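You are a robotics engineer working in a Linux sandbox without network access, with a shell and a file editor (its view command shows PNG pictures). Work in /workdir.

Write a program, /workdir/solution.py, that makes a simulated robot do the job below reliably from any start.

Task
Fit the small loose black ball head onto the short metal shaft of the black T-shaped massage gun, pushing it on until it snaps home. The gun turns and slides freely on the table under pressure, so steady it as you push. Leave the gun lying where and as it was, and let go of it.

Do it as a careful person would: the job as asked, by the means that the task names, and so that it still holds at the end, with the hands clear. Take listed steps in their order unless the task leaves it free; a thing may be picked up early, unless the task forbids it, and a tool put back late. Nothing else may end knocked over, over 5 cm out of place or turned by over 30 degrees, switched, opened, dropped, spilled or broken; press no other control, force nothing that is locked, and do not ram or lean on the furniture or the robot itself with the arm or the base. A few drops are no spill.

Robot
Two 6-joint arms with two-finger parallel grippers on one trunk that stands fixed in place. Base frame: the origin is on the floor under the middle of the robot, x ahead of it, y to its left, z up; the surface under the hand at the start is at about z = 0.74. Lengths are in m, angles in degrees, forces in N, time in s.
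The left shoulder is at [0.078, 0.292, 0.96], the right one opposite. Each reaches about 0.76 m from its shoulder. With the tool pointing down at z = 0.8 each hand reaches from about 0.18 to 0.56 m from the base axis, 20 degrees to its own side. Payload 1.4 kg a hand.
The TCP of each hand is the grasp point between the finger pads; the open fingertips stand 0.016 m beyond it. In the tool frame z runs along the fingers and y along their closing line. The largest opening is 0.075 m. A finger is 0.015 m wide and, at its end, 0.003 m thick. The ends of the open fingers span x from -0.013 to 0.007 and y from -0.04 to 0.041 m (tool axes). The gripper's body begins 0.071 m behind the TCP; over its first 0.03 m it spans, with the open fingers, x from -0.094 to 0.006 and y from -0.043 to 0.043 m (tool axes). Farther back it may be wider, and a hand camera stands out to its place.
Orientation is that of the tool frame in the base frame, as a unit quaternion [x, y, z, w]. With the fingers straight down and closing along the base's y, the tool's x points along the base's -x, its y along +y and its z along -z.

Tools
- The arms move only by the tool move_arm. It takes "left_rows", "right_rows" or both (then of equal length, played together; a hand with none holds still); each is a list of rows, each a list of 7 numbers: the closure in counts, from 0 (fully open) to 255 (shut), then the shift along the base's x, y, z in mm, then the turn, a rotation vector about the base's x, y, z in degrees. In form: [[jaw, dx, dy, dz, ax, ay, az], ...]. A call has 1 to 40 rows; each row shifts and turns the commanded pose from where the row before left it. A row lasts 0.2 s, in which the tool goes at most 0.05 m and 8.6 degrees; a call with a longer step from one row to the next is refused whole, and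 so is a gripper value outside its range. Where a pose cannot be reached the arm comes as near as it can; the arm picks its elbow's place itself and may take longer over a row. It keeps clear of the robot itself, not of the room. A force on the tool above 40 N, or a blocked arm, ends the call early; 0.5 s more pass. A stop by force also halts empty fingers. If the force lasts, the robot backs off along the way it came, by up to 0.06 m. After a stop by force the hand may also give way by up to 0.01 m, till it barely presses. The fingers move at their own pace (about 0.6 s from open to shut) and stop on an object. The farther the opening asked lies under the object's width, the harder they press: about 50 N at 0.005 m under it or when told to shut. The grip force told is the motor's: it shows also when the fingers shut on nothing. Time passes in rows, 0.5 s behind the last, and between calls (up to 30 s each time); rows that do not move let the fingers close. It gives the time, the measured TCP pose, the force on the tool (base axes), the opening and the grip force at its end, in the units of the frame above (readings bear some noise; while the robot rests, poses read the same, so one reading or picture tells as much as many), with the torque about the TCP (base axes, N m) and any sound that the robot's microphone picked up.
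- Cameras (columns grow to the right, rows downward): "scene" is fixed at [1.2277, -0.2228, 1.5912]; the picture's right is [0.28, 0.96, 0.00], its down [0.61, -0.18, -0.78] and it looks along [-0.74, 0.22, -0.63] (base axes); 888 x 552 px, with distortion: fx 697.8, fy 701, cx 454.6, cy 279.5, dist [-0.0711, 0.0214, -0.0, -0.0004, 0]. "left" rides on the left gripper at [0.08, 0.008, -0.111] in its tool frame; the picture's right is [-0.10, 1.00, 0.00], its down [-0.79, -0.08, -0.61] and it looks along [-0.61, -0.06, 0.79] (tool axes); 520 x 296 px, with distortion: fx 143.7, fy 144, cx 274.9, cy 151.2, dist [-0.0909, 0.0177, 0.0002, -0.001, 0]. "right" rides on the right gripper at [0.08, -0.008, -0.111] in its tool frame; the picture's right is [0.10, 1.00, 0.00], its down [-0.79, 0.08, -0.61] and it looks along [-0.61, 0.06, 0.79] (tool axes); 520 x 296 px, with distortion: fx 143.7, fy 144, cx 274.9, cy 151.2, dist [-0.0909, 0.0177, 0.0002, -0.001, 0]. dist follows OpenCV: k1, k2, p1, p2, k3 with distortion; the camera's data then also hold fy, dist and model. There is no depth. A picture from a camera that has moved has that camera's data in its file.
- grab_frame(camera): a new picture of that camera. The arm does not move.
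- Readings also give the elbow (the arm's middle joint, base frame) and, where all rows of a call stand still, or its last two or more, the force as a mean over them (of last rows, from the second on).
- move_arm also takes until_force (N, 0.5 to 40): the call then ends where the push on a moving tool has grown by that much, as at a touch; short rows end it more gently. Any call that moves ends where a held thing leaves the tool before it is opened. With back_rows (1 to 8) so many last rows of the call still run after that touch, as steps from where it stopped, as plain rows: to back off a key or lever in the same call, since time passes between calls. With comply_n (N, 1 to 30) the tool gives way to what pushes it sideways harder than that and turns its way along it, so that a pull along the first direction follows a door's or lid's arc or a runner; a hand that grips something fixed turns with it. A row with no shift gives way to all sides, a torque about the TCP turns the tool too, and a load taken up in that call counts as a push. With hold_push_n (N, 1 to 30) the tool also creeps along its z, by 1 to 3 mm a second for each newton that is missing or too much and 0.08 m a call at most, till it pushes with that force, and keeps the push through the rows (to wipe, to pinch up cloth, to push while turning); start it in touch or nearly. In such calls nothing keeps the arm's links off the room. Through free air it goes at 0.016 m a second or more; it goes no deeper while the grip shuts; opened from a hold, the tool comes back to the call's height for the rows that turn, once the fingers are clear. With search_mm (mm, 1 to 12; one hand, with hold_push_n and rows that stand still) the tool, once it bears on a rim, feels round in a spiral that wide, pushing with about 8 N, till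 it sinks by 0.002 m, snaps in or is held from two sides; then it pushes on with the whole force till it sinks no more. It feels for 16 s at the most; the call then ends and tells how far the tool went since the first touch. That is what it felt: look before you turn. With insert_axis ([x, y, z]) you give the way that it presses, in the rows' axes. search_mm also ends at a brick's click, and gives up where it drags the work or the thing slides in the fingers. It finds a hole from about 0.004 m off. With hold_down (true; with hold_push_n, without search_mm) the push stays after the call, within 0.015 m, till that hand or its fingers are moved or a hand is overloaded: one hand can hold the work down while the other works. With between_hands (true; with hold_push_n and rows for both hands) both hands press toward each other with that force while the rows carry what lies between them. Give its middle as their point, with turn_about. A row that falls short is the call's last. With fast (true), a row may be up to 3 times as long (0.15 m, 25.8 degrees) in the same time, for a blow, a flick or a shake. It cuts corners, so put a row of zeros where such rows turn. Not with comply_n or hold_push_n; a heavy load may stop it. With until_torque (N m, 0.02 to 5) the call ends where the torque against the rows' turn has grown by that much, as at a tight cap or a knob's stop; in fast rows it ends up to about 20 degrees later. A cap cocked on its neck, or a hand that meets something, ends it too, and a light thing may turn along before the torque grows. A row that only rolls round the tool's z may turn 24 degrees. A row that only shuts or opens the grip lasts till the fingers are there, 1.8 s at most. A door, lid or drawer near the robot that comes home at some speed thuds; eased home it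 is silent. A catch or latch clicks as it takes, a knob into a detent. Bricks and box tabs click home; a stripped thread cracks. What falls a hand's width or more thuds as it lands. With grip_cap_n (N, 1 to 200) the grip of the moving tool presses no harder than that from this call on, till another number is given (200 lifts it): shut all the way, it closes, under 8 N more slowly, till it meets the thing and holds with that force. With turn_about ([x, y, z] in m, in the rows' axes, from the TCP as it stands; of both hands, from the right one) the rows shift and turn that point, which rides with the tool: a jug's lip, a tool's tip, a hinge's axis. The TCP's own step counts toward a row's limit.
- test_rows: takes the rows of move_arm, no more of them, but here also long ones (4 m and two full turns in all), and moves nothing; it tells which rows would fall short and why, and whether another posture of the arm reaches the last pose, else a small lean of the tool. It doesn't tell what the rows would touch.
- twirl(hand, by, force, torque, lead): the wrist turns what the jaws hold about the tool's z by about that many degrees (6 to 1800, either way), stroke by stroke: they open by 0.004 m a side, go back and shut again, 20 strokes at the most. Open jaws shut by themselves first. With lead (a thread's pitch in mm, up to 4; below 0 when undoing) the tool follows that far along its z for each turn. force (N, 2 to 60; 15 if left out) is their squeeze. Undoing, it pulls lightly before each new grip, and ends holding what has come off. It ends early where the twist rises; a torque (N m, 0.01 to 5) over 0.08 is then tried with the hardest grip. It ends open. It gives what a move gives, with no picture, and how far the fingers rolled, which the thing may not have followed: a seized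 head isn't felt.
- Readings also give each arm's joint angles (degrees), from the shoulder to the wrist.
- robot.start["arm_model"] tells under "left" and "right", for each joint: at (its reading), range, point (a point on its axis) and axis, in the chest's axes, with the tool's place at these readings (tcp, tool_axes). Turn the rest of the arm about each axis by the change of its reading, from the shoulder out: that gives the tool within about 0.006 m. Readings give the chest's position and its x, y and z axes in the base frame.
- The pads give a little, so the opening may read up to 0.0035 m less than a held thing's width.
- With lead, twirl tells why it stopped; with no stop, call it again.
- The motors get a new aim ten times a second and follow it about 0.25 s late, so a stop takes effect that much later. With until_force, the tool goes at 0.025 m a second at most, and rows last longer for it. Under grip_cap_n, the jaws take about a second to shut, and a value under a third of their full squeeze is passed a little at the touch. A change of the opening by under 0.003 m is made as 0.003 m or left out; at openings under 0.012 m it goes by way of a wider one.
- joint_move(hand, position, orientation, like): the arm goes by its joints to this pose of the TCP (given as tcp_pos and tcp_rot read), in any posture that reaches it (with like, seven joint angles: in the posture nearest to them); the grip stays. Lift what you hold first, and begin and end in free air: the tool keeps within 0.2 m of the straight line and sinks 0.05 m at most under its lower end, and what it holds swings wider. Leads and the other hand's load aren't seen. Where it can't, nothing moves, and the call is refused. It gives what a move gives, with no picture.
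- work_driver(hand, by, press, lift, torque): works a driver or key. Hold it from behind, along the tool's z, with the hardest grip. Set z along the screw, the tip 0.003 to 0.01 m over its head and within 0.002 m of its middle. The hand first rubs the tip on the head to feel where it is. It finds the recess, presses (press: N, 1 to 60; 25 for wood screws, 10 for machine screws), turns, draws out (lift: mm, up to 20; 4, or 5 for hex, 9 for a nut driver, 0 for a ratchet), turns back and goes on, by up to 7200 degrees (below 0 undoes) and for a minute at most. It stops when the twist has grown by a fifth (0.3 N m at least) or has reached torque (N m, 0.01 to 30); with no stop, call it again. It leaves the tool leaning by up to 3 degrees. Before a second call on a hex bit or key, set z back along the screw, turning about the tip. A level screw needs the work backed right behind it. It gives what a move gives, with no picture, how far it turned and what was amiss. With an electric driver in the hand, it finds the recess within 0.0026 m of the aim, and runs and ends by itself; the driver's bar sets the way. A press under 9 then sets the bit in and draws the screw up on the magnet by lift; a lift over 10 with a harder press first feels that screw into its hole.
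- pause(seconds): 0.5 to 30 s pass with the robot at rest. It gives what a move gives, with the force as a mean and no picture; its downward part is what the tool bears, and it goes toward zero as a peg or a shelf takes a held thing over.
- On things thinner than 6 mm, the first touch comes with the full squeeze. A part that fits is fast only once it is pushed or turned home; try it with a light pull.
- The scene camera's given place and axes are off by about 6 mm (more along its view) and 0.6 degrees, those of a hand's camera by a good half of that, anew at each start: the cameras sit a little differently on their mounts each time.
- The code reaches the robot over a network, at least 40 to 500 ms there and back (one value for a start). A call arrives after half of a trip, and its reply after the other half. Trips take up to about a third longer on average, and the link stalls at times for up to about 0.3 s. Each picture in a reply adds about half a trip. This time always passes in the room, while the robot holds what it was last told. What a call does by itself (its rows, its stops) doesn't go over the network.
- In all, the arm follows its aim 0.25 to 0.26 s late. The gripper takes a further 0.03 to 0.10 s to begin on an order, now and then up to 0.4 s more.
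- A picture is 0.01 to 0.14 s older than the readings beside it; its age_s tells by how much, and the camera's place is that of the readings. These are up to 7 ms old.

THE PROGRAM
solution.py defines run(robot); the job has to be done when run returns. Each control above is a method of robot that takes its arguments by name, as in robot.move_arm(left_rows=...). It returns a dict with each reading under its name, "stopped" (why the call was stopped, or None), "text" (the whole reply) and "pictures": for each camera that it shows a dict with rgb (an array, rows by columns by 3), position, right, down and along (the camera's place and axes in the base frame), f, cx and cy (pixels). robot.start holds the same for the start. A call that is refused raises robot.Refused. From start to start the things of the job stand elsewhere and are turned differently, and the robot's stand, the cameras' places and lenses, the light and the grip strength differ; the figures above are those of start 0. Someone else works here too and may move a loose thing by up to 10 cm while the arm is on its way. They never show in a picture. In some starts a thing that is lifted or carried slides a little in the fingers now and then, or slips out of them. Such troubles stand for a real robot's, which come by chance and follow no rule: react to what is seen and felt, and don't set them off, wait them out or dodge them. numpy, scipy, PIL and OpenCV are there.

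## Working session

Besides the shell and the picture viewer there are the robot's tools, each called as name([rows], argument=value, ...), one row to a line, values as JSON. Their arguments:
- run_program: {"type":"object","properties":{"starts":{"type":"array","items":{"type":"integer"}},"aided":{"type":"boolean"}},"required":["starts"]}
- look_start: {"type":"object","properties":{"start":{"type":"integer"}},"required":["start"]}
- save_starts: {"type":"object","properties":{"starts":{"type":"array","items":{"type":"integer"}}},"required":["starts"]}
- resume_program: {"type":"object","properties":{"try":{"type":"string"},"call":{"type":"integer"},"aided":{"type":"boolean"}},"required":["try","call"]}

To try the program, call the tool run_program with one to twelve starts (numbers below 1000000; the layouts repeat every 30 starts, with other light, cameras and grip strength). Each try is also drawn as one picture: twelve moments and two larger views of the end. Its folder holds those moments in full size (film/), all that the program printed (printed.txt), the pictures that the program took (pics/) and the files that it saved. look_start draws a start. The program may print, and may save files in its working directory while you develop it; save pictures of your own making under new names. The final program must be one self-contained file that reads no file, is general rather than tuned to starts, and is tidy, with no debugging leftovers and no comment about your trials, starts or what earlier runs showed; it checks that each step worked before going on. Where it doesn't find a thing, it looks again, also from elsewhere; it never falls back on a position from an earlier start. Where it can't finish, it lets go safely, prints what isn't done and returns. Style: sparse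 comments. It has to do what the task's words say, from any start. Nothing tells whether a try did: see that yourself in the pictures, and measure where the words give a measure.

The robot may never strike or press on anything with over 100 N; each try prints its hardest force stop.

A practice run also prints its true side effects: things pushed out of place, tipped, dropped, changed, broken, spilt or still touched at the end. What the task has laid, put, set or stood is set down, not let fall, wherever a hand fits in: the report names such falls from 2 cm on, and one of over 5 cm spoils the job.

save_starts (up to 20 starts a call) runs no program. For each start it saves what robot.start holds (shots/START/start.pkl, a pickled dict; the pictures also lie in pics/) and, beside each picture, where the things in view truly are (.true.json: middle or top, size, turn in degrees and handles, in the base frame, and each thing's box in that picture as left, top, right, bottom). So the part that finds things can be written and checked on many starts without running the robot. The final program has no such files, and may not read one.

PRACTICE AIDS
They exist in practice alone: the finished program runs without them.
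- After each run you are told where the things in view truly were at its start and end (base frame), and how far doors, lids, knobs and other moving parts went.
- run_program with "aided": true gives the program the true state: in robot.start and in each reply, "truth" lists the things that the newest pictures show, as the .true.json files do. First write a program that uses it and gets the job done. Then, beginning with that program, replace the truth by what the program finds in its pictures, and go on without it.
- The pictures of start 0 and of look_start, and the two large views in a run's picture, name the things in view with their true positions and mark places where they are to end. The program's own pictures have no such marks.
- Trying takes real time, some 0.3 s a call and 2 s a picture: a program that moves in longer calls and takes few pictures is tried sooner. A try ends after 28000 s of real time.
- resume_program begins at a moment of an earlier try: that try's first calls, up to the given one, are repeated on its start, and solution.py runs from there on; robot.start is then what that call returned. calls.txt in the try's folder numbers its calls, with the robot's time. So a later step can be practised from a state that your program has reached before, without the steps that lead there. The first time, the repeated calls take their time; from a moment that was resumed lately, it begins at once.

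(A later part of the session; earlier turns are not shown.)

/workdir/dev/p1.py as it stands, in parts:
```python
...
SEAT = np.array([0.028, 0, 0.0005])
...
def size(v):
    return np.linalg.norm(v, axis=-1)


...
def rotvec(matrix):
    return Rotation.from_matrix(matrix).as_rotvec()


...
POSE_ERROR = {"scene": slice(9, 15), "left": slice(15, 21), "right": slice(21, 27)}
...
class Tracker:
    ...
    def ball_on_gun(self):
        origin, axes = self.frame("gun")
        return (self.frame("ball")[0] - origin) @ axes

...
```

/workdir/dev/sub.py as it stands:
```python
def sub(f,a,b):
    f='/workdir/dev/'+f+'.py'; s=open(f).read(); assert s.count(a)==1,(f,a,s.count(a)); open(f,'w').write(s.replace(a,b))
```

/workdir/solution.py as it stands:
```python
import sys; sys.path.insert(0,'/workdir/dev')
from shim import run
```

```bash
cd /workdir; python dev/t7.py 051_start111 right 81 70 81 | tail -8 | cut -c1-200; python -c "
import cv2; im=cv2.imread('/workdir/dev/v.png'); cv2.imwrite('/workdir/dev/v.png',cv2.resize(im,None,fx=.6,fy=.6,interpolation=cv2.INTER_AREA))"
```

```text
67 r err [ -1.5 -13.4  -7.6] [-4.3  3.  -1.9] sd [ 2.3  2.3  2.1] mount [-3.3 -0.6 -4.1] bias -0.40 ball [-1.3 -0.2  8.9] gun rp [ 1.1  0.3] db [-6.  -2.5 -0.3]
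68 l err [ -1.4 -13.3  -7.7] [-4.4  3.1 -1.9] sd [ 2.3  2.2  2.1] mount [-3.3 -0.6 -4.1] bias -0.40 ball [-1.2 -0.2  8.9] gun rp [ 1.   0.4] db [-5.9 -2.4 -0.3]
70 r err [ -1.6 -13.2  -7.5] [-4.3  3.1 -1.9] sd [ 2.5  2.5  2.4] mount [-3.3 -0.6 -4.1] bias -0.40 ball [-1.3 -0.2  8.9] gun rp [ 1.   0.4] db [-1.9 -7.7 -0.7]
71 l err [ -1.6 -13.1  -7.5] [-4.3  3.1 -1.8] sd [ 2.5  2.5  2.4] mount [-3.3 -0.6 -4.1] bias -0.40 ball [-1.3 -0.2  8.9] gun rp [ 1.   0.5] db [-1.9 -7.6 -0.7]
73 r err [-3.6 -9.8 -7.3] [-4.2  3.2 -1.7] sd [ 3.1  3.   2.6] mount [-3.3 -0.6 -4.1] bias -0.40 ball [-1.3 -0.2  8.9] gun rp [ 1.1  0.2] db [-3.9 -4.4 -0.4]
74 l err [-4.  -9.5 -7.2] [-4.2  3.2 -1.5] sd [ 2.9  2.8  2.5] mount [-3.3 -0.6 -4.1] bias -0.40 ball [-1.3 -0.2  8.9] gun rp [ 1.1  0.1] db [-4.3 -4.  -0.4]
75 s err [-4.4 -8.3 -6.8] [-4.1  3.2 -1.4] sd [ 2.3  2.3  2.4] mount [-3.3 -0.6 -4.1] bias -0.40 ball [-1.3 -0.2  8.9] gun rp [ 1.1  0.3] db [-4.8 -2.9  0. ]
81 r err [-4.5 -8.3 -6.6] [-4.   3.2 -1.3] sd [ 2.4  2.4  2.4] mount [-3.3 -0.6 -4.1] bias -0.40 ball [-1.3 -0.2  8.9] gun rp [ 1.1  0.3] db [-4.  -4.   0.3]
```

View /workdir/dev/v.png

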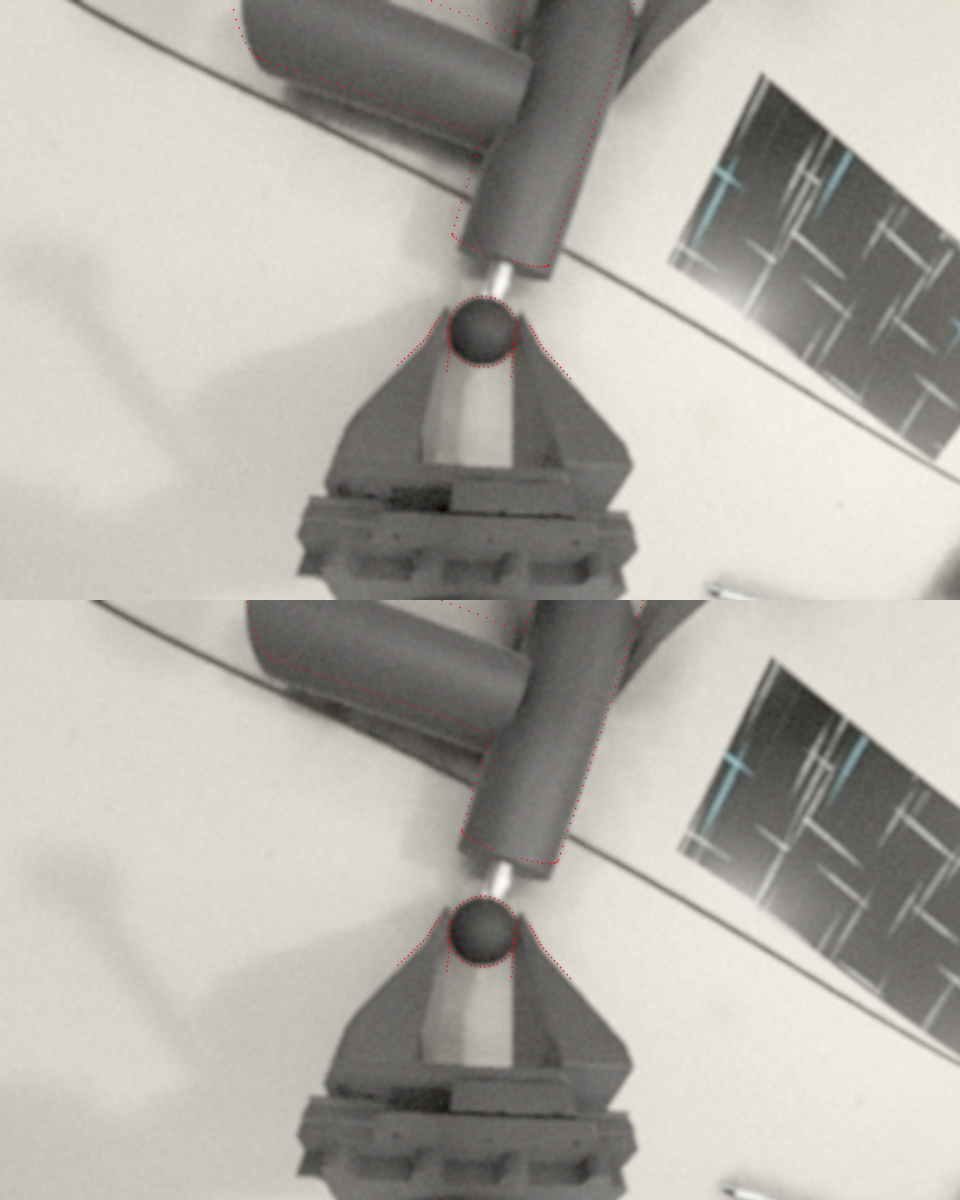

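```bash
cd /workdir/dev; cat > /tmp/e.py <<'EOF'
from sub import sub
sub('p1', '''        shift, angle = size(position - before[0]), size(rotvec(axes @ before[1].T))
''', '''        motion = np.r_[position - before[0], rotvec(axes @ before[1].T)]
        shift, angle = size(motion[:3]), size(motion[3:])
        if hand == self.carrier and size(self.ball_on_gun() - SEAT) < 0.005:
            # Once the shaft holds the ball, the joints flex and the hand makes only a part of the motion read.
            self.cov[POSE_ERROR[hand], POSE_ERROR[hand]] += np.outer(motion, motion) * 0.4 / max(1, shift / 0.01) ** 2
''')
EOF
PYTHONPATH=. python /tmp/e.py; cp p1.py alt_p1.py; cat > /tmp/e.py <<'EOF'
from sub import sub
sub('alt_p1', "score = np.where((fit > 0.55) & (shown > least)", "score = np.where((fit > (0.3 if thing in self.gripped else 0.55)) & (shown > least)")
EOF
PYTHONPATH=. python /tmp/e.py; R="051_start1[01][157] 051_start103 049_start108 049_start59 046_start5[28] 046_start104"; (P1=alt_p1.py python replay.py $R > /tmp/r2.txt) & python replay.py $R > /tmp/r1.txt; wait; for i in 1 2; do cat /tmp/r$i.txt | sed -E 's/ +/ /g'; echo; done
```

```text
051_start107 n11 missing0 mean [ 0.2 -0.5 0.7] max [ 0.5 1.5 2.3] 0.39s gun70/70 share0.82 clash1.7
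051_start111 n23 missing2 mean [ 0.9 0.2 -0.3] max [ 9. 3.2 1.9] 0.30s gun75/90 share0.79 clash3.0
051_start115 n9 missing0 mean [ 0.4 0.1 0.1] max [ 1.6 0.9 0.7] 0.33s gun62/62 share0.91 clash1.8
051_start103 n2 missing0 mean [-0.5 1.1 1. ] max [ 0.6 2. 1.6] 0.41s gun29/37 share0.92 clash2.0
049_start108 n9 missing2 mean [ 0.3 -0. 1.3] max [ 0.7 0.7 1.8] 0.35s gun57/62 share0.81 clash3.4
049_start59 n4 missing0 mean [ 0.7 0.4 2.7] max [ 1.5 0.9 4.2] 0.42s gun44/45 share0.76 clash2.0
046_start52 n10 missing0 mean [ 0.3 -0.6 1.5] max [ 0.8 2.7 2.7] 0.25s gun52/57 share0.79 clash2.4
046_start58 n9 missing0 mean [ 0.4 -0.5 2.8] max [ 1.2 1.2 4.4] 0.40s gun51/53 share0.82 clash2.1
046_start104 n3 missing0 mean [-0.1 0.4 3.5] max [ 1.4 1.3 4.8] 0.51s gun29/34 share0.84 clash3.1

051_start107 n11 missing0 mean [ 0.2 -0.5 0.7] max [ 0.5 1.5 2.3] 0.48s gun70/70 share0.82 clash1.7
051_start111 n23 missing0 mean [ 0.2 0.1 -0.1] max [ 5.4 3.2 1.9] 0.37s gun81/90 share0.78 clash3.2
051_start115 n9 missing0 mean [ 0.4 0.1 0.1] max [ 1.6 0.9 0.7] 0.22s gun62/62 share0.91 clash1.8
051_start103 n2 missing0 mean [-0.5 1.1 1. ] max [ 0.6 2. 1.6] 0.30s gun29/37 share0.92 clash2.0
049_start108 n9 missing2 mean [ 0.3 -0. 1.3] max [ 0.7 0.7 1.8] 0.39s gun57/62 share0.81 clash3.4
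049_start59 n4 missing0 mean [ 0.7 0.4 2.7] max [ 1.5 0.9 4.2] 0.49s gun44/45 share0.76 clash2.0
046_start52 n10 missing0 mean [ 0.2 -1. 1.8] max [ 0.8 1.9 3. ] 0.39s gun57/57 share0.77 clash2.7
046_start58 n9 missing0 mean [ 0.4 -0.5 2.8] max [ 1.2 1.2 4.4] 0.46s gun51/53 share0.82 clash2.1
046_start104 n3 missing0 mean [-0.1 0.4 3.5] max [ 1.4 1.3 4.8] 0.46s gun29/34 share0.84 clash3.1
```

```bash
cd /workdir/dev; cp alt_p1.py p1.py; cd ..; for r in 046_start59 049_start103 044_start52; do grep -A3 -h '^# press' runs/$r/log.txt | awk '/^# press/{p=$3" "$4; n=0} /^L/{n++; if(n==2){s=$0; sub(/.*est/,"",s); sub(/ tilt.*/,"",s); gsub(/ +/," ",s); print p":"s}}' | awk -F: '{c[$1]++; if(c[$1]<=5) print}' | sort -s -t: -k1,1 | tr '\n' ';'; echo; done
```

```text
-6 0:[42.3 1.5 -2.2] true[42.2 3.1 -4. ];-6 0:[53. 10.9 -2.5] true[53. 10.3 -6. ];-6 0:[45.2 1.2 -6.6] true[46. 1. -6.];3 0:[ 28.2 0.8 7. ] true[ 27.7 1.8 7. ];3 0:[ 27.9 2.1 2.5] true[ 27.9 2.8 2. ];3 0:[27.9 -2. 3.6] true[28.1 -1.3 3. ];3 0:[25.5 -2.2 2.1] true[ 27.5 0.9 1. ];3 0:[ 27.9 0.3 5. ] true[ 27.5 0.9 4. ];3 5:[ 30.2 -10.3 -6. ] true[29.7 -8.7 -7. ];3 5:[27.6 -3.2 -6.3] true[26.9 -2.1 -7. ];3 5:[ 26.9 -13.2 -6.2] true[ 26. -12.1 -7. ];3 5:[28.1 -4.3 -2.9] true[27.7 -3.3 -4. ];3 5:[28.4 -8.8 -3.6] true[27.9 -7.4 -5. ];
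-6 0:[57.3 2. -3.2] true[56.1 2.7 -2. ];-6 0:[56.4 -1.3 -4.5] true[55.6 -1.4 -3. ];-6 0:[ 57.8 1.9 0.9] true[ 57.1 2.8 2. ];-6 0:[45.7 -1.8 3.4] true[42.5 -1.2 5. ];-6 0:[56.7 1. -1. ] true[56.5 1.2 -2. ];3 0:[27.8 -0.9 2.7] true[26.2 -0.5 3. ];3 0:[ 28. 3. 2.1] true[ 26.8 2.6 3. ];3 0:[28. -2.1 2.4] true[26.4 -1.5 3. ];3 0:[28.8 -0. 2.3] true[ 27.1 0.6 3. ];3 0:[28.2 -0.3 2. ] true[28.4 -0.5 2. ];3 5:[27.9 -1.8 -2. ] true[26.4 -1.5 -1. ];3 5:[28.1 1.5 -2. ] true[26.9 1.6 -1. ];3 5:[28.1 -2.5 -1.5] true[26.4 -1.5 -1. ];3 5:[ 29.8 0.4 0.9] true[29.9 -0.4 2. ];3 5:[28.6 -1.5 -2. ] true[28.1 -1.5 -3. ];4 5:[28.2 -0. 0.5] true[27.4 -0.3 1. ];7 11:[ 28. 0. 0.8] true[27.4 -0.3 1. ];
3 0:[27.5 -2.2 1.9] true[26.8 -1. 1. ];3 0:[27.7 -3. -0.5] true[27.2 -2.4 -2. ];3 0:[27.8 -2.6 2.4] true[27.2 -2.4 1. ];3 0:[ 27.3 0.1 3.9] true[27.8 -0.7 4. ];3 0:[ 27.4 2.4 2.5] true[ 27.8 1.6 3. ];3 5:[ 25.6 -10.7 -4.8] true[ 24.5 -10. -7. ];3 5:[27. -6.9 -4.8] true[26.3 -6.4 -7. ];3 5:[27. -7.1 -4.2] true[26.8 -5.5 -7. ];3 5:[27.4 -5.8 -5.9] true[27.4 -6. -7. ];3 5:[27.6 -3. -6.6] true[28.7 -3.3 -7. ];
```

```bash
cd /workdir; ls; ls dev; cat dev/build.sh; wc -l dev/p?.py
```

```text
dev
log.txt
pics
runs
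shots
solution.py
start0
__pycache__
alt_p1.py
balls.png
base_p1.py
build.sh
crop.py
ex1.py
fing.py
fitgun.py
guns.png
kin.py
kin0.py
lg.sh
logs.py
ls.py
m0.png
m1.png
m2.png
m3.png
old_p1.py
old_p2.py
old_p3.py
overlay.py
p1.py
p2.py
p3.py
plan0.py
plot.py
replay.py
sheet.py
shim.py
sol.py
sub.py
sum.py
t1.py
t10.py
t11.py
t12.py
t13.py
t14.py
t15.py
t16.py
t17.py
t18.py
t19.py
t2.py
t20.py
t21.py
t22.py
t23.py
t24.py
t25.py
t3.py
t4.py
t5.py
t6.py
t7.py
t8.py
t9.py
trk0.pkl
trk1.pkl
trk10.pkl
trk11.pkl
trk12.pkl
trk13.pkl
trk14.pkl
trk15.pkl
trk16.pkl
trk17.pkl
trk18.pkl
trk19.pkl
trk2.pkl
trk20.pkl
trk21.pkl
trk22.pkl
trk23.pkl
trk24.pkl
trk25.pkl
trk26.pkl
trk27.pkl
trk28.pkl
trk29.pkl
trk3.pkl
trk4.pkl
trk5.pkl
trk6.pkl
trk7.pkl
trk8.pkl
trk9.pkl
v.png
vis0.py
xb.py
xp.py
xq.py
xs.py
cd /workdir; cat dev/p1.py dev/p2.py dev/p3.py > dev/sol.py
if [ "$1" = final ]; then cp dev/sol.py solution.py; else printf "import sys; sys.path.insert(0,'/workdir/dev')\nfrom shim import run\n" > solution.py; fi
  672 dev/p1.py
  234 dev/p2.py
  530 dev/p3.py
 1436 total
```

```bash
cd /workdir; cat dev/p1.py
```

```text
"""Fit the loose ball head onto the shaft of the massage gun.

One hand steadies the gun where it lies while the other picks the ball up, keeps it the same way up
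and pushes it on. Lengths are in m, forces in N and angles in rad.
"""
from contextlib import suppress
from itertools import product

import cv2
import numpy as np
from scipy.ndimage import binary_opening, distance_transform_edt, map_coordinates
from scipy.spatial.distance import cdist
from scipy.spatial.transform import Rotation

HANDS = ("left", "right")
OTHER = {"left": "right", "right": "left"}
UP = np.array([0.0, 0.0, 1.0])
DEG = np.pi / 180
TABLE = 0.74
WORK_SPOT = np.array([0.43, 0.05])  # well within the reach of both hands

# Gun frame: origin in the middle of the barrel's front face, x along the shaft, z up.
# A cylinder is (one end, other end, radius).
BARREL = (np.array([-0.105, 0, 0]), np.zeros(3), 0.021)
HANDLE = (np.array([-0.06, 0, 0]), np.array([-0.06, -0.115, 0]), 0.018)
SHAFT = (np.zeros(3), np.array([0.013, 0, 0]), 0.004)
GUN_MIDDLE = np.array([-0.056, -0.035, 0])
SEAT = np.array([0.028, 0, 0.0005])
BALL_RADIUS = 0.015
BALL_REST_TILT = 30 * DEG  # set down upright, the ball would topple to an unknown side


class Trouble(Exception):
    """A step did not work."""


def unit(v):
    return v / np.linalg.norm(v, axis=-1, keepdims=True)


def dot(a, b):
    return (a * b).sum(-1)


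def size(v):
    return np.linalg.norm(v, axis=-1)


def rot(vector):
    return cv2.Rodrigues(np.asarray(vector, float))[0]


def rotvec(matrix):
    return Rotation.from_matrix(matrix).as_rotvec()


def turn(angle):
    return Rotation.from_rotvec(np.multiply.outer(angle, UP)).as_matrix()


def grid(*axes):
    return np.stack(np.meshgrid(*axes, indexing="ij"), -1).reshape(-1, len(axes)).astype(float)


# ---------------------------------------------------------------- arms

# Joints: swing, shoulder, elbow, wrist pitch, wrist yaw, roll.
ARM_BASE = {"left": np.array([0.06, 0.3, 0.96]), "right": np.array([0.06, -0.3, 0.96])}
SHOULDER_OFFSET, UPPER_ARM, FOREARM, WRIST_LINK = 0.02, 0.264, 0.2523, 0.074
FOREARM_KINK = 13.76 * DEG
WRIST_IN_TOOL = np.array([-0.044, 0, -0.1663])
JOINT_MIN = np.array([-140, -88, 12, -88, -78, -118]) * DEG
JOINT_MAX = np.array([140, 118, 149, 88, 78, 118]) * DEG
STIFFNESS = np.array([80.0, 80, 80, 10, 10, 10])
HAND_WEIGHT_AT = np.array([-0.044, 0, -0.12])
WRIST_GIVE = np.array([0, 0, 0, 9.5, 9.5, 0]) * DEG  # for each metre of the weight's lever
BEAM_CORNER = np.array([0.16, 0.87])

# Tool frame; a finger's y counts outward from its pad.
FINGER_SPHERES = np.array([
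    [-0.003, 0.002, 0.009, 0.007], [-0.004, 0.004, -0.004, 0.010], [-0.008, 0.009, -0.022, 0.014],
    [-0.010, 0.012, -0.040, 0.016], [-0.036, 0.010, -0.040, 0.014], [-0.012, 0.016, -0.062, 0.018],
    [-0.045, 0.016, -0.062, 0.018], [-0.078, 0.016, -0.062, 0.018]])
PALM_SPHERES = np.array([
    [-0.02, 0.022, -0.084, 0.026], [-0.02, -0.022, -0.084, 0.026], [-0.07, 0.022, -0.084, 0.026],
    [-0.07, -0.022, -0.084, 0.026], [-0.044, 0, -0.12, 0.034], [-0.044, 0, -0.166, 0.04],
    [0.01, 0, -0.114, 0.013], [0.04, 0, -0.116, 0.013], [0.062, 0, -0.118, 0.016], [0.087, 0, -0.12, 0.024]])
FINGER_CORNERS = np.array([
    [0.006, 0, 0.016], [0.006, 0.003, 0.016], [-0.005, 0, 0.016], [-0.005, 0.003, 0.016],
    [0.006, 0, -0.07], [0.006, 0.036, -0.06], [-0.075, 0, -0.065], [-0.075, 0.02, -0.065]])
FINGER_INNER_EDGE = np.array([[-0.001, 0, 0.0156], [-0.0056, 0, 0.0136], [-0.0085, 0, 0.0107], [-0.018, 0, -0.0006]])
FINGER_OUTER_EDGE = np.array([[0.005, 0.0044, 0.0075], [0.005, 0.0077, -0.0079], [0.005, 0.0155, -0.0267]])
FINGER_PARTS = 2 * len(FINGER_SPHERES)


def inverse(hand, position, axes):
    """Joint angles for tool poses, NaN where out of reach."""
    wrist = position + axes @ WRIST_IN_TOOL - ARM_BASE[hand]
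    swing = np.arctan2(wrist[..., 1], wrist[..., 0])
    ahead = np.stack([np.cos(swing), np.sin(swing), 0 * swing], -1)
    across = np.cross(UP, ahead)
    x, z = axes[..., 0], axes[..., 2]
    slope = np.arctan2(z[..., 2], dot(z, ahead))
    slope = np.where(slope > np.pi / 2, slope - 2 * np.pi, slope)
    x0 = np.cross(across, np.cos(slope)[..., None] * ahead + np.sin(slope)[..., None] * UP)
    out = dot(wrist, ahead) - SHOULDER_OFFSET - WRIST_LINK * np.cos(slope)
    high = wrist[..., 2] - WRIST_LINK * np.sin(slope)
    cosine = (out ** 2 + high ** 2 - UPPER_ARM ** 2 - FOREARM ** 2) / (2 * UPPER_ARM * FOREARM)
    bend = np.arccos(np.where(abs(cosine) <= 1, cosine, np.nan))
    rise = np.arctan2(high, out) + np.arctan2(FOREARM * np.sin(bend), UPPER_ARM + FOREARM * np.cos(bend))
    return np.stack([swing, np.pi / 2 - rise, bend, rise - bend - FOREARM_KINK - slope,
                     np.arcsin(np.clip(dot(z, across), -1, 1)), np.arctan2(dot(x, np.cross(z, x0)), dot(x, x0))], -1)


def chain(hand, joints):
    """Tool position and axes, and a point on each joint's axis with its direction."""
    swing, shoulder, bend, pitch, yaw, roll = np.moveaxis(joints[..., None], -2, 0)
    ahead = np.cos(swing) * [1, 0, 0] + np.sin(swing) * [0, 1, 0]
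    across = np.cross(UP, ahead)
    points = [ARM_BASE[hand] + 0 * ahead, ARM_BASE[hand] + SHOULDER_OFFSET * ahead]
    slope = np.pi / 2
    for length, angle in ((UPPER_ARM, shoulder), (FOREARM, bend), (WRIST_LINK, pitch + FOREARM_KINK)):
        slope = slope - angle
        link = np.cos(slope) * ahead + np.sin(slope) * UP
        points.append(points[-1] + length * link)
    z = np.cos(yaw) * link + np.sin(yaw) * across
    x0 = np.cross(across, link)
    x = np.cos(roll) * x0 + np.sin(roll) * np.cross(z, x0)
    axes = np.stack([x, np.cross(z, x), z], -1)
    directions = np.stack([UP + 0 * z, across, across, across, -x0, z], -2)
    return points[-1] - axes @ WRIST_IN_TOOL, axes, np.stack(points + points[-1:], -2), directions


def forward(hand, joints):
    return chain(hand, joints)[:2]


def jacobian(hand, joints):
    """The tool's shift and turn for a turn of each joint."""
    position, _, points, directions = chain(hand, joints)
    return np.c_[np.cross(directions, position - points), directions].T


def droop(hand, joints):
    """How far the hand's weight bends the wrist's joints beyond their readings."""
    position, axes, points, directions = chain(hand, joints)
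    return WRIST_GIVE * np.cross(position + axes @ HAND_WEIGHT_AT - points, directions)[:, 2]


def joint_margin(joints):
    return np.nan_to_num(np.minimum(joints - JOINT_MIN, JOINT_MAX - joints).min(-1), nan=-1.0)


def finger(points, side, gap):
    return (points[:, :3] + [0, gap / 2, 0]) * [1, side, 1]


def arm_spheres(hand, joints, gap):
    """Centres and radii of spheres that cover an arm, the fingers first."""
    position, axes, points, directions = chain(hand, joints)
    local = np.vstack([finger(FINGER_SPHERES, 1, gap), finger(FINGER_SPHERES, -1, gap), PALM_SPHERES[:, :3]])
    shoulder, elbow, pitch, wrist = (points[..., i, :] for i in (1, 2, 3, 4))
    motor = directions[..., 4, :]
    links = [wrist + 0.065 * motor, pitch, (pitch + wrist) / 2 + 0.03 * motor]
    links += [elbow + (pitch - elbow) * k + 0.02 * UP for k in (0, 0.25, 0.5, 0.75)]
    links += [shoulder + (elbow - shoulder) * k for k in (0.3, 0.55, 0.8)]
    centres = np.concatenate([position[..., None, :] + local @ np.swapaxes(axes, -1, -2), np.stack(links, -2)], -2)
    return centres, np.r_[FINGER_SPHERES[:, 3], FINGER_SPHERES[:, 3], PALM_SPHERES[:, 3], 0.042, 0.048, 0.04, [0.052] * 7]


# ---------------------------------------------------------------- outlines

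def cylinder_distance(points, cylinder):
    a, b, radius = cylinder
    length, axis = size(b - a), unit(b - a)
    along = (points - a) @ axis
    beside = size(points - a - along[..., None] * axis) - radius
    beyond = abs(along - length / 2) - length / 2
    return np.minimum(np.maximum(beside, beyond), 0) + np.hypot(np.maximum(beside, 0), np.maximum(beyond, 0))


def gun_distance(points, gun):
    local = (points - gun[0]) @ gun[1]
    return np.minimum(cylinder_distance(local, BARREL), cylinder_distance(local, HANDLE))


def sight_meets(eye, points, cylinder):
    a, b, radius = cylinder
    length, axis = size(b - a), unit(b - a)
    ray, origin = points - eye, eye - a
    flat_ray, flat_origin = ray - np.outer(ray @ axis, axis), origin - (origin @ axis) * axis
    square, half = dot(flat_ray, flat_ray), flat_ray @ flat_origin
    root = np.sqrt(np.maximum(half ** 2 - square * (flat_origin @ flat_origin - radius ** 2), 0))
    ends = np.sort(np.outer([-origin @ axis, length - origin @ axis], 1 / (ray @ axis + 1e-12)), 0)
    return np.maximum((-half - root) / square, ends[0]) < np.minimum((-half + root) / square, ends[1])


def circle(axis, count):
    u = unit(np.cross(axis, [0.3, 0.5, 0.8]))
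    angle = np.arange(count) * 2 * np.pi / count
    return np.outer(np.cos(angle), u) + np.outer(np.sin(angle), np.cross(axis, u))


def gun_outline(eye):
    """Points of the gun's silhouette as seen from eye, and their outward normals."""
    points, normals = [], []
    for a, b, radius in (BARREL, HANDLE):
        axis = unit(b - a)
        toward = eye - a - ((eye - a) @ axis) * axis
        sine = min(radius / size(toward), 1)
        for side in (1, -1):
            normal = sine * unit(toward) + side * np.sqrt(1 - sine ** 2) * np.cross(axis, unit(toward))
            points.append(a + np.outer(np.linspace(0.03, 0.97, 32), b - a) + radius * normal)
            normals.append(np.tile(normal, (32, 1)))
        ring = circle(axis, 44)
        for end in (a, b):
            points.append(end + radius * ring)
            normal = unit(np.cross(np.cross(axis, ring), points[-1] - eye))
            normals.append(normal * np.sign(dot(normal, points[-1] - (a + b) / 2))[:, None])
    points, normals = np.vstack(points), np.vstack(normals)
    hidden = np.any([sight_meets(eye, points + step * normals, part) for step in (0.0002, 0.003)
                     for part in (BARREL, HANDLE, SHAFT[:2] + (0.005,))], 0)
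    return points[~hidden], normals[~hidden]


def ball_outline(eye):
    sine = BALL_RADIUS / size(eye)
    normals = sine * unit(eye) + np.sqrt(1 - sine ** 2) * circle(unit(eye), 48)
    return BALL_RADIUS * normals, normals


def finger_outline(eye, gap):
    points, normals = [], []
    for side in (1, -1):
        for edge, outward in ((FINGER_INNER_EDGE, -side), (FINGER_OUTER_EDGE, side)):
            corners = finger(edge, side, gap)
            for a, b in zip(corners, corners[1:]):
                count = int(size(b - a) / 0.002)
                points.append(a + np.outer((np.arange(count) + 0.5) / count, b - a))
                normal = unit(np.cross(b - a, points[-1] - eye))
                normals.append(normal * np.sign(normal[:, 1:2]) * outward)
    return np.vstack(points), np.vstack(normals)


BLOB = np.vstack([np.sin(a) * UP + np.cos(a) * circle(UP, 12) for a in np.linspace(-1.4, 1.4, 7)])


# ---------------------------------------------------------------- seeing

def disc(radius):
    return cv2.getStructuringElement(cv2.MORPH_ELLIPSE, (2 * radius + 1, 2 * radius + 1))


class View:
    """A picture with its lens."""

    def __init__(self, picture):
        self.rgb = np.asarray(picture["rgb"])
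        self.grey = self.rgb.astype(np.float32).mean(2) + 8
        self.tone = np.log(cv2.GaussianBlur(self.grey, (0, 0), 0.7))
        self.position = np.array(picture["position"], float)
        self.axes = Rotation.from_matrix(np.array([picture[k] for k in ("right", "down", "along")]).T).as_matrix()
        self.focal = np.array([picture["f"], picture.get("fy", picture["f"])])
        self.centre = np.array([picture["cx"], picture["cy"]])
        self.distortion = np.array(picture.get("dist", np.zeros(5)), float)

    def project(self, points, eye, axes):
        local = (points - eye) @ axes
        depth = np.maximum(local[..., 2], 0.004)
        x, y = local[..., 0] / depth, local[..., 1] / depth
        k1, k2, p1, p2, k3 = self.distortion
        r2 = np.minimum(x * x + y * y, 8)
        radial = 1 + r2 * (k1 + r2 * (k2 + r2 * k3))
        return np.stack([x * radial + 2 * p1 * x * y + p2 * (r2 + 2 * x * x),
                         y * radial + 2 * p2 * x * y + p1 * (r2 + 2 * y * y)], -1) * self.focal + self.centre

    def sample(self, image, pixels):
        index = np.clip(np.rint(pixels), 0, np.array(image.shape[::-1]) - 1).astype(int)
        return image[index[..., 1], index[..., 0]]

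    def edges(self, pixels, normals, reach):
        """How far along each normal a dark thing gives way to the bright table, and whether it clearly does."""
        steps = np.arange(-reach.max() - 2.5, reach.max() + 2.6, 0.25)
        line = pixels[:, None] + normals[:, None] * steps[:, None]
        profile = map_coordinates(self.grey, [line[..., 1], line[..., 0]], order=1, mode="nearest")
        slope = (profile[:, 14:-6] - profile[:, 6:-14]) / np.sqrt(profile[:, 14:-6])
        peak = (slope * (abs(steps[10:-10]) <= reach[:, None])).argmax(1)
        window = np.take_along_axis(profile, peak[:, None] + np.arange(21), 1)
        dark, bright = window[:, :3].mean(1), window[:, -3:].mean(1)
        share = np.clip((window - dark[:, None]) / np.maximum(bright - dark, 1)[:, None], -0.2, 1.2)
        offset = steps[peak + 10] + 0.25 * (10.5 - share.sum(1))
        steep = share[:, 15] - share[:, 5] > 0.55
        return offset, (bright > 1.5 * dark) & steep & (abs(offset) < reach)


GUN, BALL = slice(0, 6), slice(6, 9)
POSE_ERROR = {"scene": slice(9, 15), "left": slice(15, 21), "right": slice(21, 27)}
MOUNT_ERROR = {"left": slice(27, 30), "right": slice(30, 33)}
EDGE_BIAS = {"scene": 33, "left": 34, "right": 35}
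JOINT_ERROR = {"left": slice(36, 42), "right": slice(42, 48)}
JOINT_SPREAD = np.array([0.8, 0.35, 0.35, 2, 2, 2]) * DEG
HAND_SPREAD = np.r_[[0.003] * 3, [1 * DEG] * 3]  # beyond what the joints' fixed errors explain
LOOSE = {"gun": (GUN, np.array([0.05, 0.05, 0.0004, 0.005, 0.003, 0.4])), "ball": (BALL, np.array([0.05, 0.05, 0.0002]))}
SURE = {"gun": 0.6, "ball": 0.8}  # the share of its outline that must fit for a thing to be taken as found
NEARBY = grid(*[np.arange(-0.015, 0.0151, 0.003)] * 2, np.arange(-0.012, 0.0121, 0.004))


def on_table(thing, state):
    """A loose thing's part of the state, with the thing lying on the table."""
    return [*state[:2], TABLE + 0.0203, 0.02, 0, state[5]] if thing == "gun" else [*state[BALL][:2], TABLE + BALL_RADIUS]


class Tracker:
    """Kalman filter over the gun, the ball and the errors of arms and cameras, fed by outline edges.

    The gun is its middle with roll, pitch and yaw; the ball is in the frame of its bearer, a hand or the gun, if it has one.
    """

    def __init__(self, start):
        self.state = np.r_[WORK_SPOT, np.zeros(4), WORK_SPOT, np.zeros(40)]
        self.cov = np.diag(np.r_[LOOSE["gun"][1], LOOSE["ball"][1], [0.008] * 3, [0.6 * DEG] * 3,
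                                 HAND_SPREAD, HAND_SPREAD, [0.003] * 6, [0.3] * 3, JOINT_SPREAD, JOINT_SPREAD] ** 2)
< truncated lines 323-418 >
...ard("ball")

    def settle_gun(self, play):
        """Take the gun to lie flat on the table, having shifted by about `play`."""
        self.loosen(GUN, play * np.array([1, 1, 0, 0, 0, 10]))
        self.reset(slice(2, 5), on_table("gun", self.state)[2:5], play * np.array([0.3, 4, 4]))

    def carry_gun(self, hand, before):
        """Let the gun follow the hand that has slid it, whose frame was `before`."""
        position, axes = self.frame(hand)
        self.state[:2] = (position + axes @ before[1].T @ (self.state[:3] - before[0]))[:2]
        self.state[5] += rotvec(axes @ before[1].T)[2]
        self.settle_gun(0.004)

    def touch_table(self, hand):
        """Take in that the table bears a hand up; False if the fingertips are too high for that."""
        tips = np.vstack([finger(FINGER_INNER_EDGE, side, self.gap[hand]) for side in (1, -1)])

        def height(state):
            return self.placed(hand, tips, state)[:, 2].min(keepdims=True) - TABLE
        if height(self.state) > 0.012:
            return False
        self.loosen(POSE_ERROR[hand], 0.6 * HAND_SPREAD)
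        slope = derivative(height, self.state)
        gain = self.cov @ slope.T / (slope @ self.cov @ slope.T + 0.001 ** 2)
        self.state, self.cov = self.state - gain @ height(self.state), self.cov - gain @ slope @ self.cov
        return True

    def eye(self, camera, view, state):
        if camera == "scene":
            error = state[POSE_ERROR[camera]]
            return view.position + error[:3], rot(error[3:]) @ view.axes
        position, axes = self.frame(camera, state)
        return position + axes @ (self.mount[camera][0] + state[MOUNT_ERROR[camera]]), axes @ self.mount[camera][1]

    def outline(self, thing, eye, state):
        origin, axes = self.frame(thing, state)
        eye = (eye - origin) @ axes
        if thing in HANDS:
            return finger_outline(eye, self.gap[thing])
        return gun_outline(eye) if thing == "gun" else ball_outline(eye)

    def placed(self, thing, points, state):
        origin, axes = self.frame(thing, state)
        return origin + points @ axes.T

    def cover(self, camera, view, state):
        """The pixels that each known thing and each arm takes up."""
        bodies = {"ball": [self.placed("ball", BALL_RADIUS * BLOB, state)], "gun": [
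            self.placed("gun", np.vstack([end + r * circle(unit(b - a), 24) for end in (a, (a + b) / 2, b)]), state)
            for a, b, r in (BARREL, HANDLE, SHAFT)]}
        eye, axes = self.eye(camera, view, state)
        for hand in HANDS:
            centres, radii = arm_spheres(hand, self.joints(hand), self.gap[hand])
            centres = self.placed(hand, (centres - self.read[hand][0]) @ self.read[hand][1], state)
            bodies[hand] = [self.placed(hand, finger(FINGER_CORNERS, side, self.gap[hand]), state) for side in (1, -1)]
            bodies[hand] += [centre + radius * BLOB for centre, radius in zip(centres[FINGER_PARTS:], radii[FINGER_PARTS:])
                             if (centre - eye) @ axes[:, 2] > 0.6 * radius]
        masks = {thing: np.zeros(view.grey.shape, np.uint8) for thing in bodies}
        for thing, clouds in bodies.items():
            for cloud in clouds:
                cloud = cloud[(cloud - eye) @ axes[:, 2] > 0.004]
                if len(cloud):
                    cv2.fillConvexPoly(masks[thing], cv2.convexHull(np.rint(view.project(cloud, eye, axes)).astype(np.int32)), 1)
        return masks

    @staticmethod
    def open_to_view(masks, but=None):
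        free = ~np.any([mask for thing, mask in masks.items() if thing != but], 0)
        free[:3] = free[-3:] = free[:, :3] = free[:, -3:] = False
        return free

    def match(self, camera, view, thing, state, free, shifts, depth):
        """For each shift of a thing, how well a dark-on-bright outline fits there (1 at best) and how much of it shows."""
        eye, axes = self.eye(camera, view, state)
        points, normals = self.outline(thing, eye, state)
        skip = 1
        if thing in LOOSE:
            skip, depth = 3, np.clip(3.2 * size(self.frame(thing, state)[0] - eye) / view.focal[0], depth, 0.009)
        inner, outer = (view.project(self.placed(thing, (points + k * normals)[::skip], state) + shifts[:, None], eye, axes)
                        for k in (-depth, depth))
        shown = view.sample(free, inner) & view.sample(free, outer)
        contrast = np.clip((view.sample(view.tone, outer) - view.sample(view.tone, inner)) / 0.3 - 1, -1, 1)
        return (contrast * shown).sum(1) / np.maximum(shown.sum(1), 1), shown.mean(1)

    def search(self, camera, view, thing, state, free, shifts, turns, depth, least):
        """The state with a thing shifted and turned to where at least a share `least` of it fits best, and that fit."""
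        best, found = 0, (None, 0)
        frame = self.frame(self.bearer, state)[1] if thing == "ball" and self.bearer else np.eye(3)
        for angle in turns if thing == "gun" else [0]:
            trial = state.copy()
            trial[5] += angle
            fit, shown = self.match(camera, view, thing, trial, free, shifts, depth)
            score = np.where((fit > (0.3 if thing in self.gripped else 0.55)) & (shown > least), fit * np.sqrt(shown), 0)
            score -= 0.08 * size(shifts) / size(shifts).max() + 0.02 * abs(angle) / max(turns)
            if score.max() > best:
                best, found = score.max(), (trial, fit[score.argmax()])
                trial[LOOSE[thing][0]][:3] += shifts[score.argmax()] @ frame
        return found

    def find(self, camera, view, thing, state, free):
        """The state with a thing put about where the picture shows it, or None."""
        near = NEARBY, np.array([0, -4, 4]) * DEG, 0.004, 0.12
        known, part = thing in self.known, LOOSE[thing][0]
        found, fit = self.search(camera, view, thing, state, free, *near) if known else (None, 0)
        if fit > 0.85 or thing in self.gripped:
            return found
        lying = state.copy()
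        lying[part] = on_table(thing, state)
        step, span, swing = (0.008 if thing == "gun" else 0.004), (0.14 if known else 0.3), (40 if known else 180)
        shifts = grid(np.arange(-span, span, step), 1.2 * np.arange(-span, span, step), [0])
        rough, better = self.search(camera, view, thing, lying, free, shifts, np.arange(-swing, swing + 1, 10) * DEG, step + 0.001, 0.45)
        if better < max(fit + 0.1, 0.6):
            return found
        refined, _ = self.search(camera, view, thing, rough, free, *near)
        return rough if refined is None else refined

    def calibrate(self, hand, picture):
        """Find how a hand's camera sits from the open fingers in its picture."""
        view, state = View(picture), self.state.copy()
        shifts = grid(*[np.arange(-0.009, 0.0091, 0.001)] * 3)
        free = self.open_to_view(self.cover(hand, view, state), hand)
        fit, _ = self.match(hand, view, hand, state, free, shifts @ self.frame(hand)[1].T, 0.002)
        state[MOUNT_ERROR[hand]] -= shifts[(fit - 10 * size(shifts)).argmax()]
        self.state, self.cov = self.fit(hand, view, [hand], state, 3)[:2]

    def fit(self, camera, view, things, state, reach):
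        """Refine a state against the edges; also gives its clash with the belief and how much of each outline was found and shows."""
        prior = np.linalg.inv(self.cov)
        for stage, reach in enumerate(np.geomspace(reach, 1.5, 5 + int(reach / 7))):
            if stage in (0, 2, 4):
                masks = self.cover(camera, view, state)
                free = {thing: self.open_to_view(masks, thing) for thing in things}
            eye = self.eye(camera, view, state)
            outlines = {thing: self.outline(thing, eye[0], state) for thing in things}

            def pixels(state, out=0.0):
                points = [self.placed(thing, points + out * normals, state) for thing, (points, normals) in outlines.items()]
                return view.project(np.vstack(points), *self.eye(camera, view, state))
            at = pixels(state)
            millimetre = pixels(state, 0.001) - at + 1e-9
            normals, blur = unit(millimetre), np.hypot(0.45, 0.2 * size(millimetre))
            at = at + state[EDGE_BIAS[camera]] * normals
            owner = np.concatenate([[thing] * len(outlines[thing][0]) for thing in things])
            offset, clear = view.edges(at, normals, np.where(owner == "gun", reach, min(reach, 6)))
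            shown = np.zeros(len(at), bool)
            for thing in things:
                shown |= (owner == thing) & np.all([view.sample(free[thing], at + k * normals) for k in (-2, 1, 4)], 0)
            slope = derivative(lambda state: dot(pixels(state), normals) + state[EDGE_BIAS[camera]], state)
            step = np.zeros(len(state))
            for scale in np.geomspace(reach, max(reach / 4, 0.4), 4):
                weight = (clear & shown) / (1 + ((offset - slope @ step) / (2 * blur * scale)) ** 2) ** 2 / blur ** 2
                information = prior + slope.T @ (slope * weight[:, None])
                step = np.linalg.solve(information, slope.T @ (weight * offset) - prior @ (state - self.state))
            state = state + step
        good = clear & shown & (abs(offset - slope @ step) < 1.8 * blur)
        found = {thing: (good[owner == thing].mean(), shown[owner == thing].mean()) for thing in things}
        return state, np.linalg.inv(information), (state - self.state) @ prior @ (state - self.state), found

    def see(self, camera, picture):
        """Take in a picture; tells for the gun and the ball whether each is "seen", "missing" or "hidden"."""
        view = View(picture)
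        if camera in HANDS:
            axes = view.axes @ self.mount[camera][1].T
            self.moved_to(camera, view.position - axes @ self.mount[camera][0], axes)
        self.loosen(GUN, [0.0001] * 3 + [0.001] * 3)
        self.loosen(BALL, [0.0006, 0.0001, 0.0006] if camera == self.carrier else [0.0001] * 3)
        guess, things, report = self.state.copy(), [], {}
        for thing in LOOSE:
            free = self.open_to_view(self.cover(camera, view, guess), thing)
            fit, shown = self.match(camera, view, thing, guess, free, np.zeros((1, 3)), 0.004)
            report[thing] = "missing" if shown[0] > 0.3 and fit[0] < 0 else "hidden"
            found = self.find(camera, view, thing, guess, free)
            if found is not None:
                guess = found
                things.append(thing)
        fingers = [camera] if camera in HANDS and self.gap[camera] > 0.07 else []
        belief = self.state, self.cov
        anew, doubt = [thing for thing in things if thing not in self.known], False
        while things:
            self.state, self.cov = belief[0].copy(), belief[1].copy()
            if doubt:
                self.unsettle(4)
            for thing in anew:
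                self.reset(LOOSE[thing][0], on_table(thing, guess), LOOSE[thing][1])
            fits = [self.fit(camera, view, things + fingers, guess, 6)]
            if "gun" in things and fits[0][3]["gun"][0] < 0.85 * fits[0][3]["gun"][1]:
                fits.append(self.fit(camera, view, things + fingers, guess, 18))
            state, cov, clash, found = max(fits, key=lambda fit: sum(good for good, _ in fit[3].values()) - 0.003 * fit[2])
            movable = [thing for thing in things if thing not in self.gripped and thing not in anew]
            poor = [thing for thing in things if found[thing][0] < max(0.08, (SURE[thing] if thing in anew else 0.45) * found[thing][1])]
            glimpsed = [thing for thing in things if found[thing][0] < 0.25 and clash > 10]
            if clash > 35 and movable and not glimpsed:
                anew.append(max(movable, key=lambda thing: size((guess - belief[0])[LOOSE[thing][0]][:2])))
            elif glimpsed or poor:
                dropped = (glimpsed + poor)[0]
                things.remove(dropped)
                guess[LOOSE[dropped][0]] = belief[0][LOOSE[dropped][0]]
                anew = [thing for thing in things if thing not in self.known]
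            elif clash > 20 and not doubt:
                guess, doubt = state, True
            else:
                belief = state, cov
                break
        self.state, self.cov = belief
        self.known.update(things)
        return {thing: "seen" if thing in things else report[thing] for thing in LOOSE}


def derivative(function, state):
    base = function(state)
    return np.stack([(function(state + step) - base) / 1e-6 for step in 1e-6 * np.eye(len(state))], -1)


class Clutter:
    """Whatever else may stand on the table: all the space through which no picture has shown something plain and bright."""

    CORNER, CELL, SHAPE = np.array([0.1, -0.55, TABLE + 0.008]), 0.01, (75, 115, 36)

    def __init__(self, tracker):
        self.tracker = tracker
        self.cells = self.CORNER + self.CELL * grid(*map(np.arange, self.SHAPE))
        self.solid = self.cells[:, 0] > 0.32
        self.distances = None

    @staticmethod
    def plain(view, masks):
        """The wide, smooth, bright and colourless stretches of a picture."""
        calm = cv2.medianBlur(view.rgb, 7)
        grey = calm.mean(2) + 8
        plain = (grey > 0.4 * np.percentile(grey, 75)) & (np.ptp(calm, axis=2) < 0.3 * grey)
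        plain &= cv2.dilate(grey, disc(2)) < 1.13 * cv2.erode(grey, disc(2))
        loose = cv2.dilate(masks["gun"] | masks["ball"], disc(5)) > 0
        plain = (plain | loose) & ~(masks["left"] | masks["right"]).astype(bool)
        patches = cv2.connectedComponents(cv2.morphologyEx(plain.astype(np.uint8), cv2.MORPH_OPEN, disc(len(grey) // 30)))[1]
        return (patches > 0) & (np.bincount(patches.ravel())[patches] > 0.025 * patches.size) & ~loose

    def carve(self, camera, picture):
        tracker, view = self.tracker, View(picture)
        eye, axes = tracker.eye(camera, view, tracker.state)
        plain = np.pad(self.plain(view, tracker.cover(camera, view, tracker.state))[1:-1, 1:-1], 1)
        self.solid &= ~view.sample(plain, view.project(self.cells, eye, axes)) | ((self.cells - eye) @ axes[:, 2] < 0.05)
        if "gun" in tracker.known:
            self.solid &= gun_distance(self.cells, tracker.frame("gun")) > 0.03
        if "ball" in tracker.known:
            self.solid &= size(self.cells - tracker.frame("ball")[0]) > 0.045
        solid = self.solid.reshape(self.SHAPE)
        tops = np.cumsum(solid - 0.5, 2).argmax(2)
        standing = (np.arange(self.SHAPE[2]) <= tops[..., None]) & solid[..., :1]
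        self.distances = self.CELL * distance_transform_edt(~binary_opening(standing, np.ones((2, 2, 1))))

    def distance(self, points):
        index = np.rint((points - self.CORNER) / self.CELL).astype(int)
        inside = np.clip(index, 0, np.array(self.SHAPE) - 1)
        return np.hypot(self.distances[tuple(np.moveaxis(inside, -1, 0))], self.CELL * size(index - inside))
```

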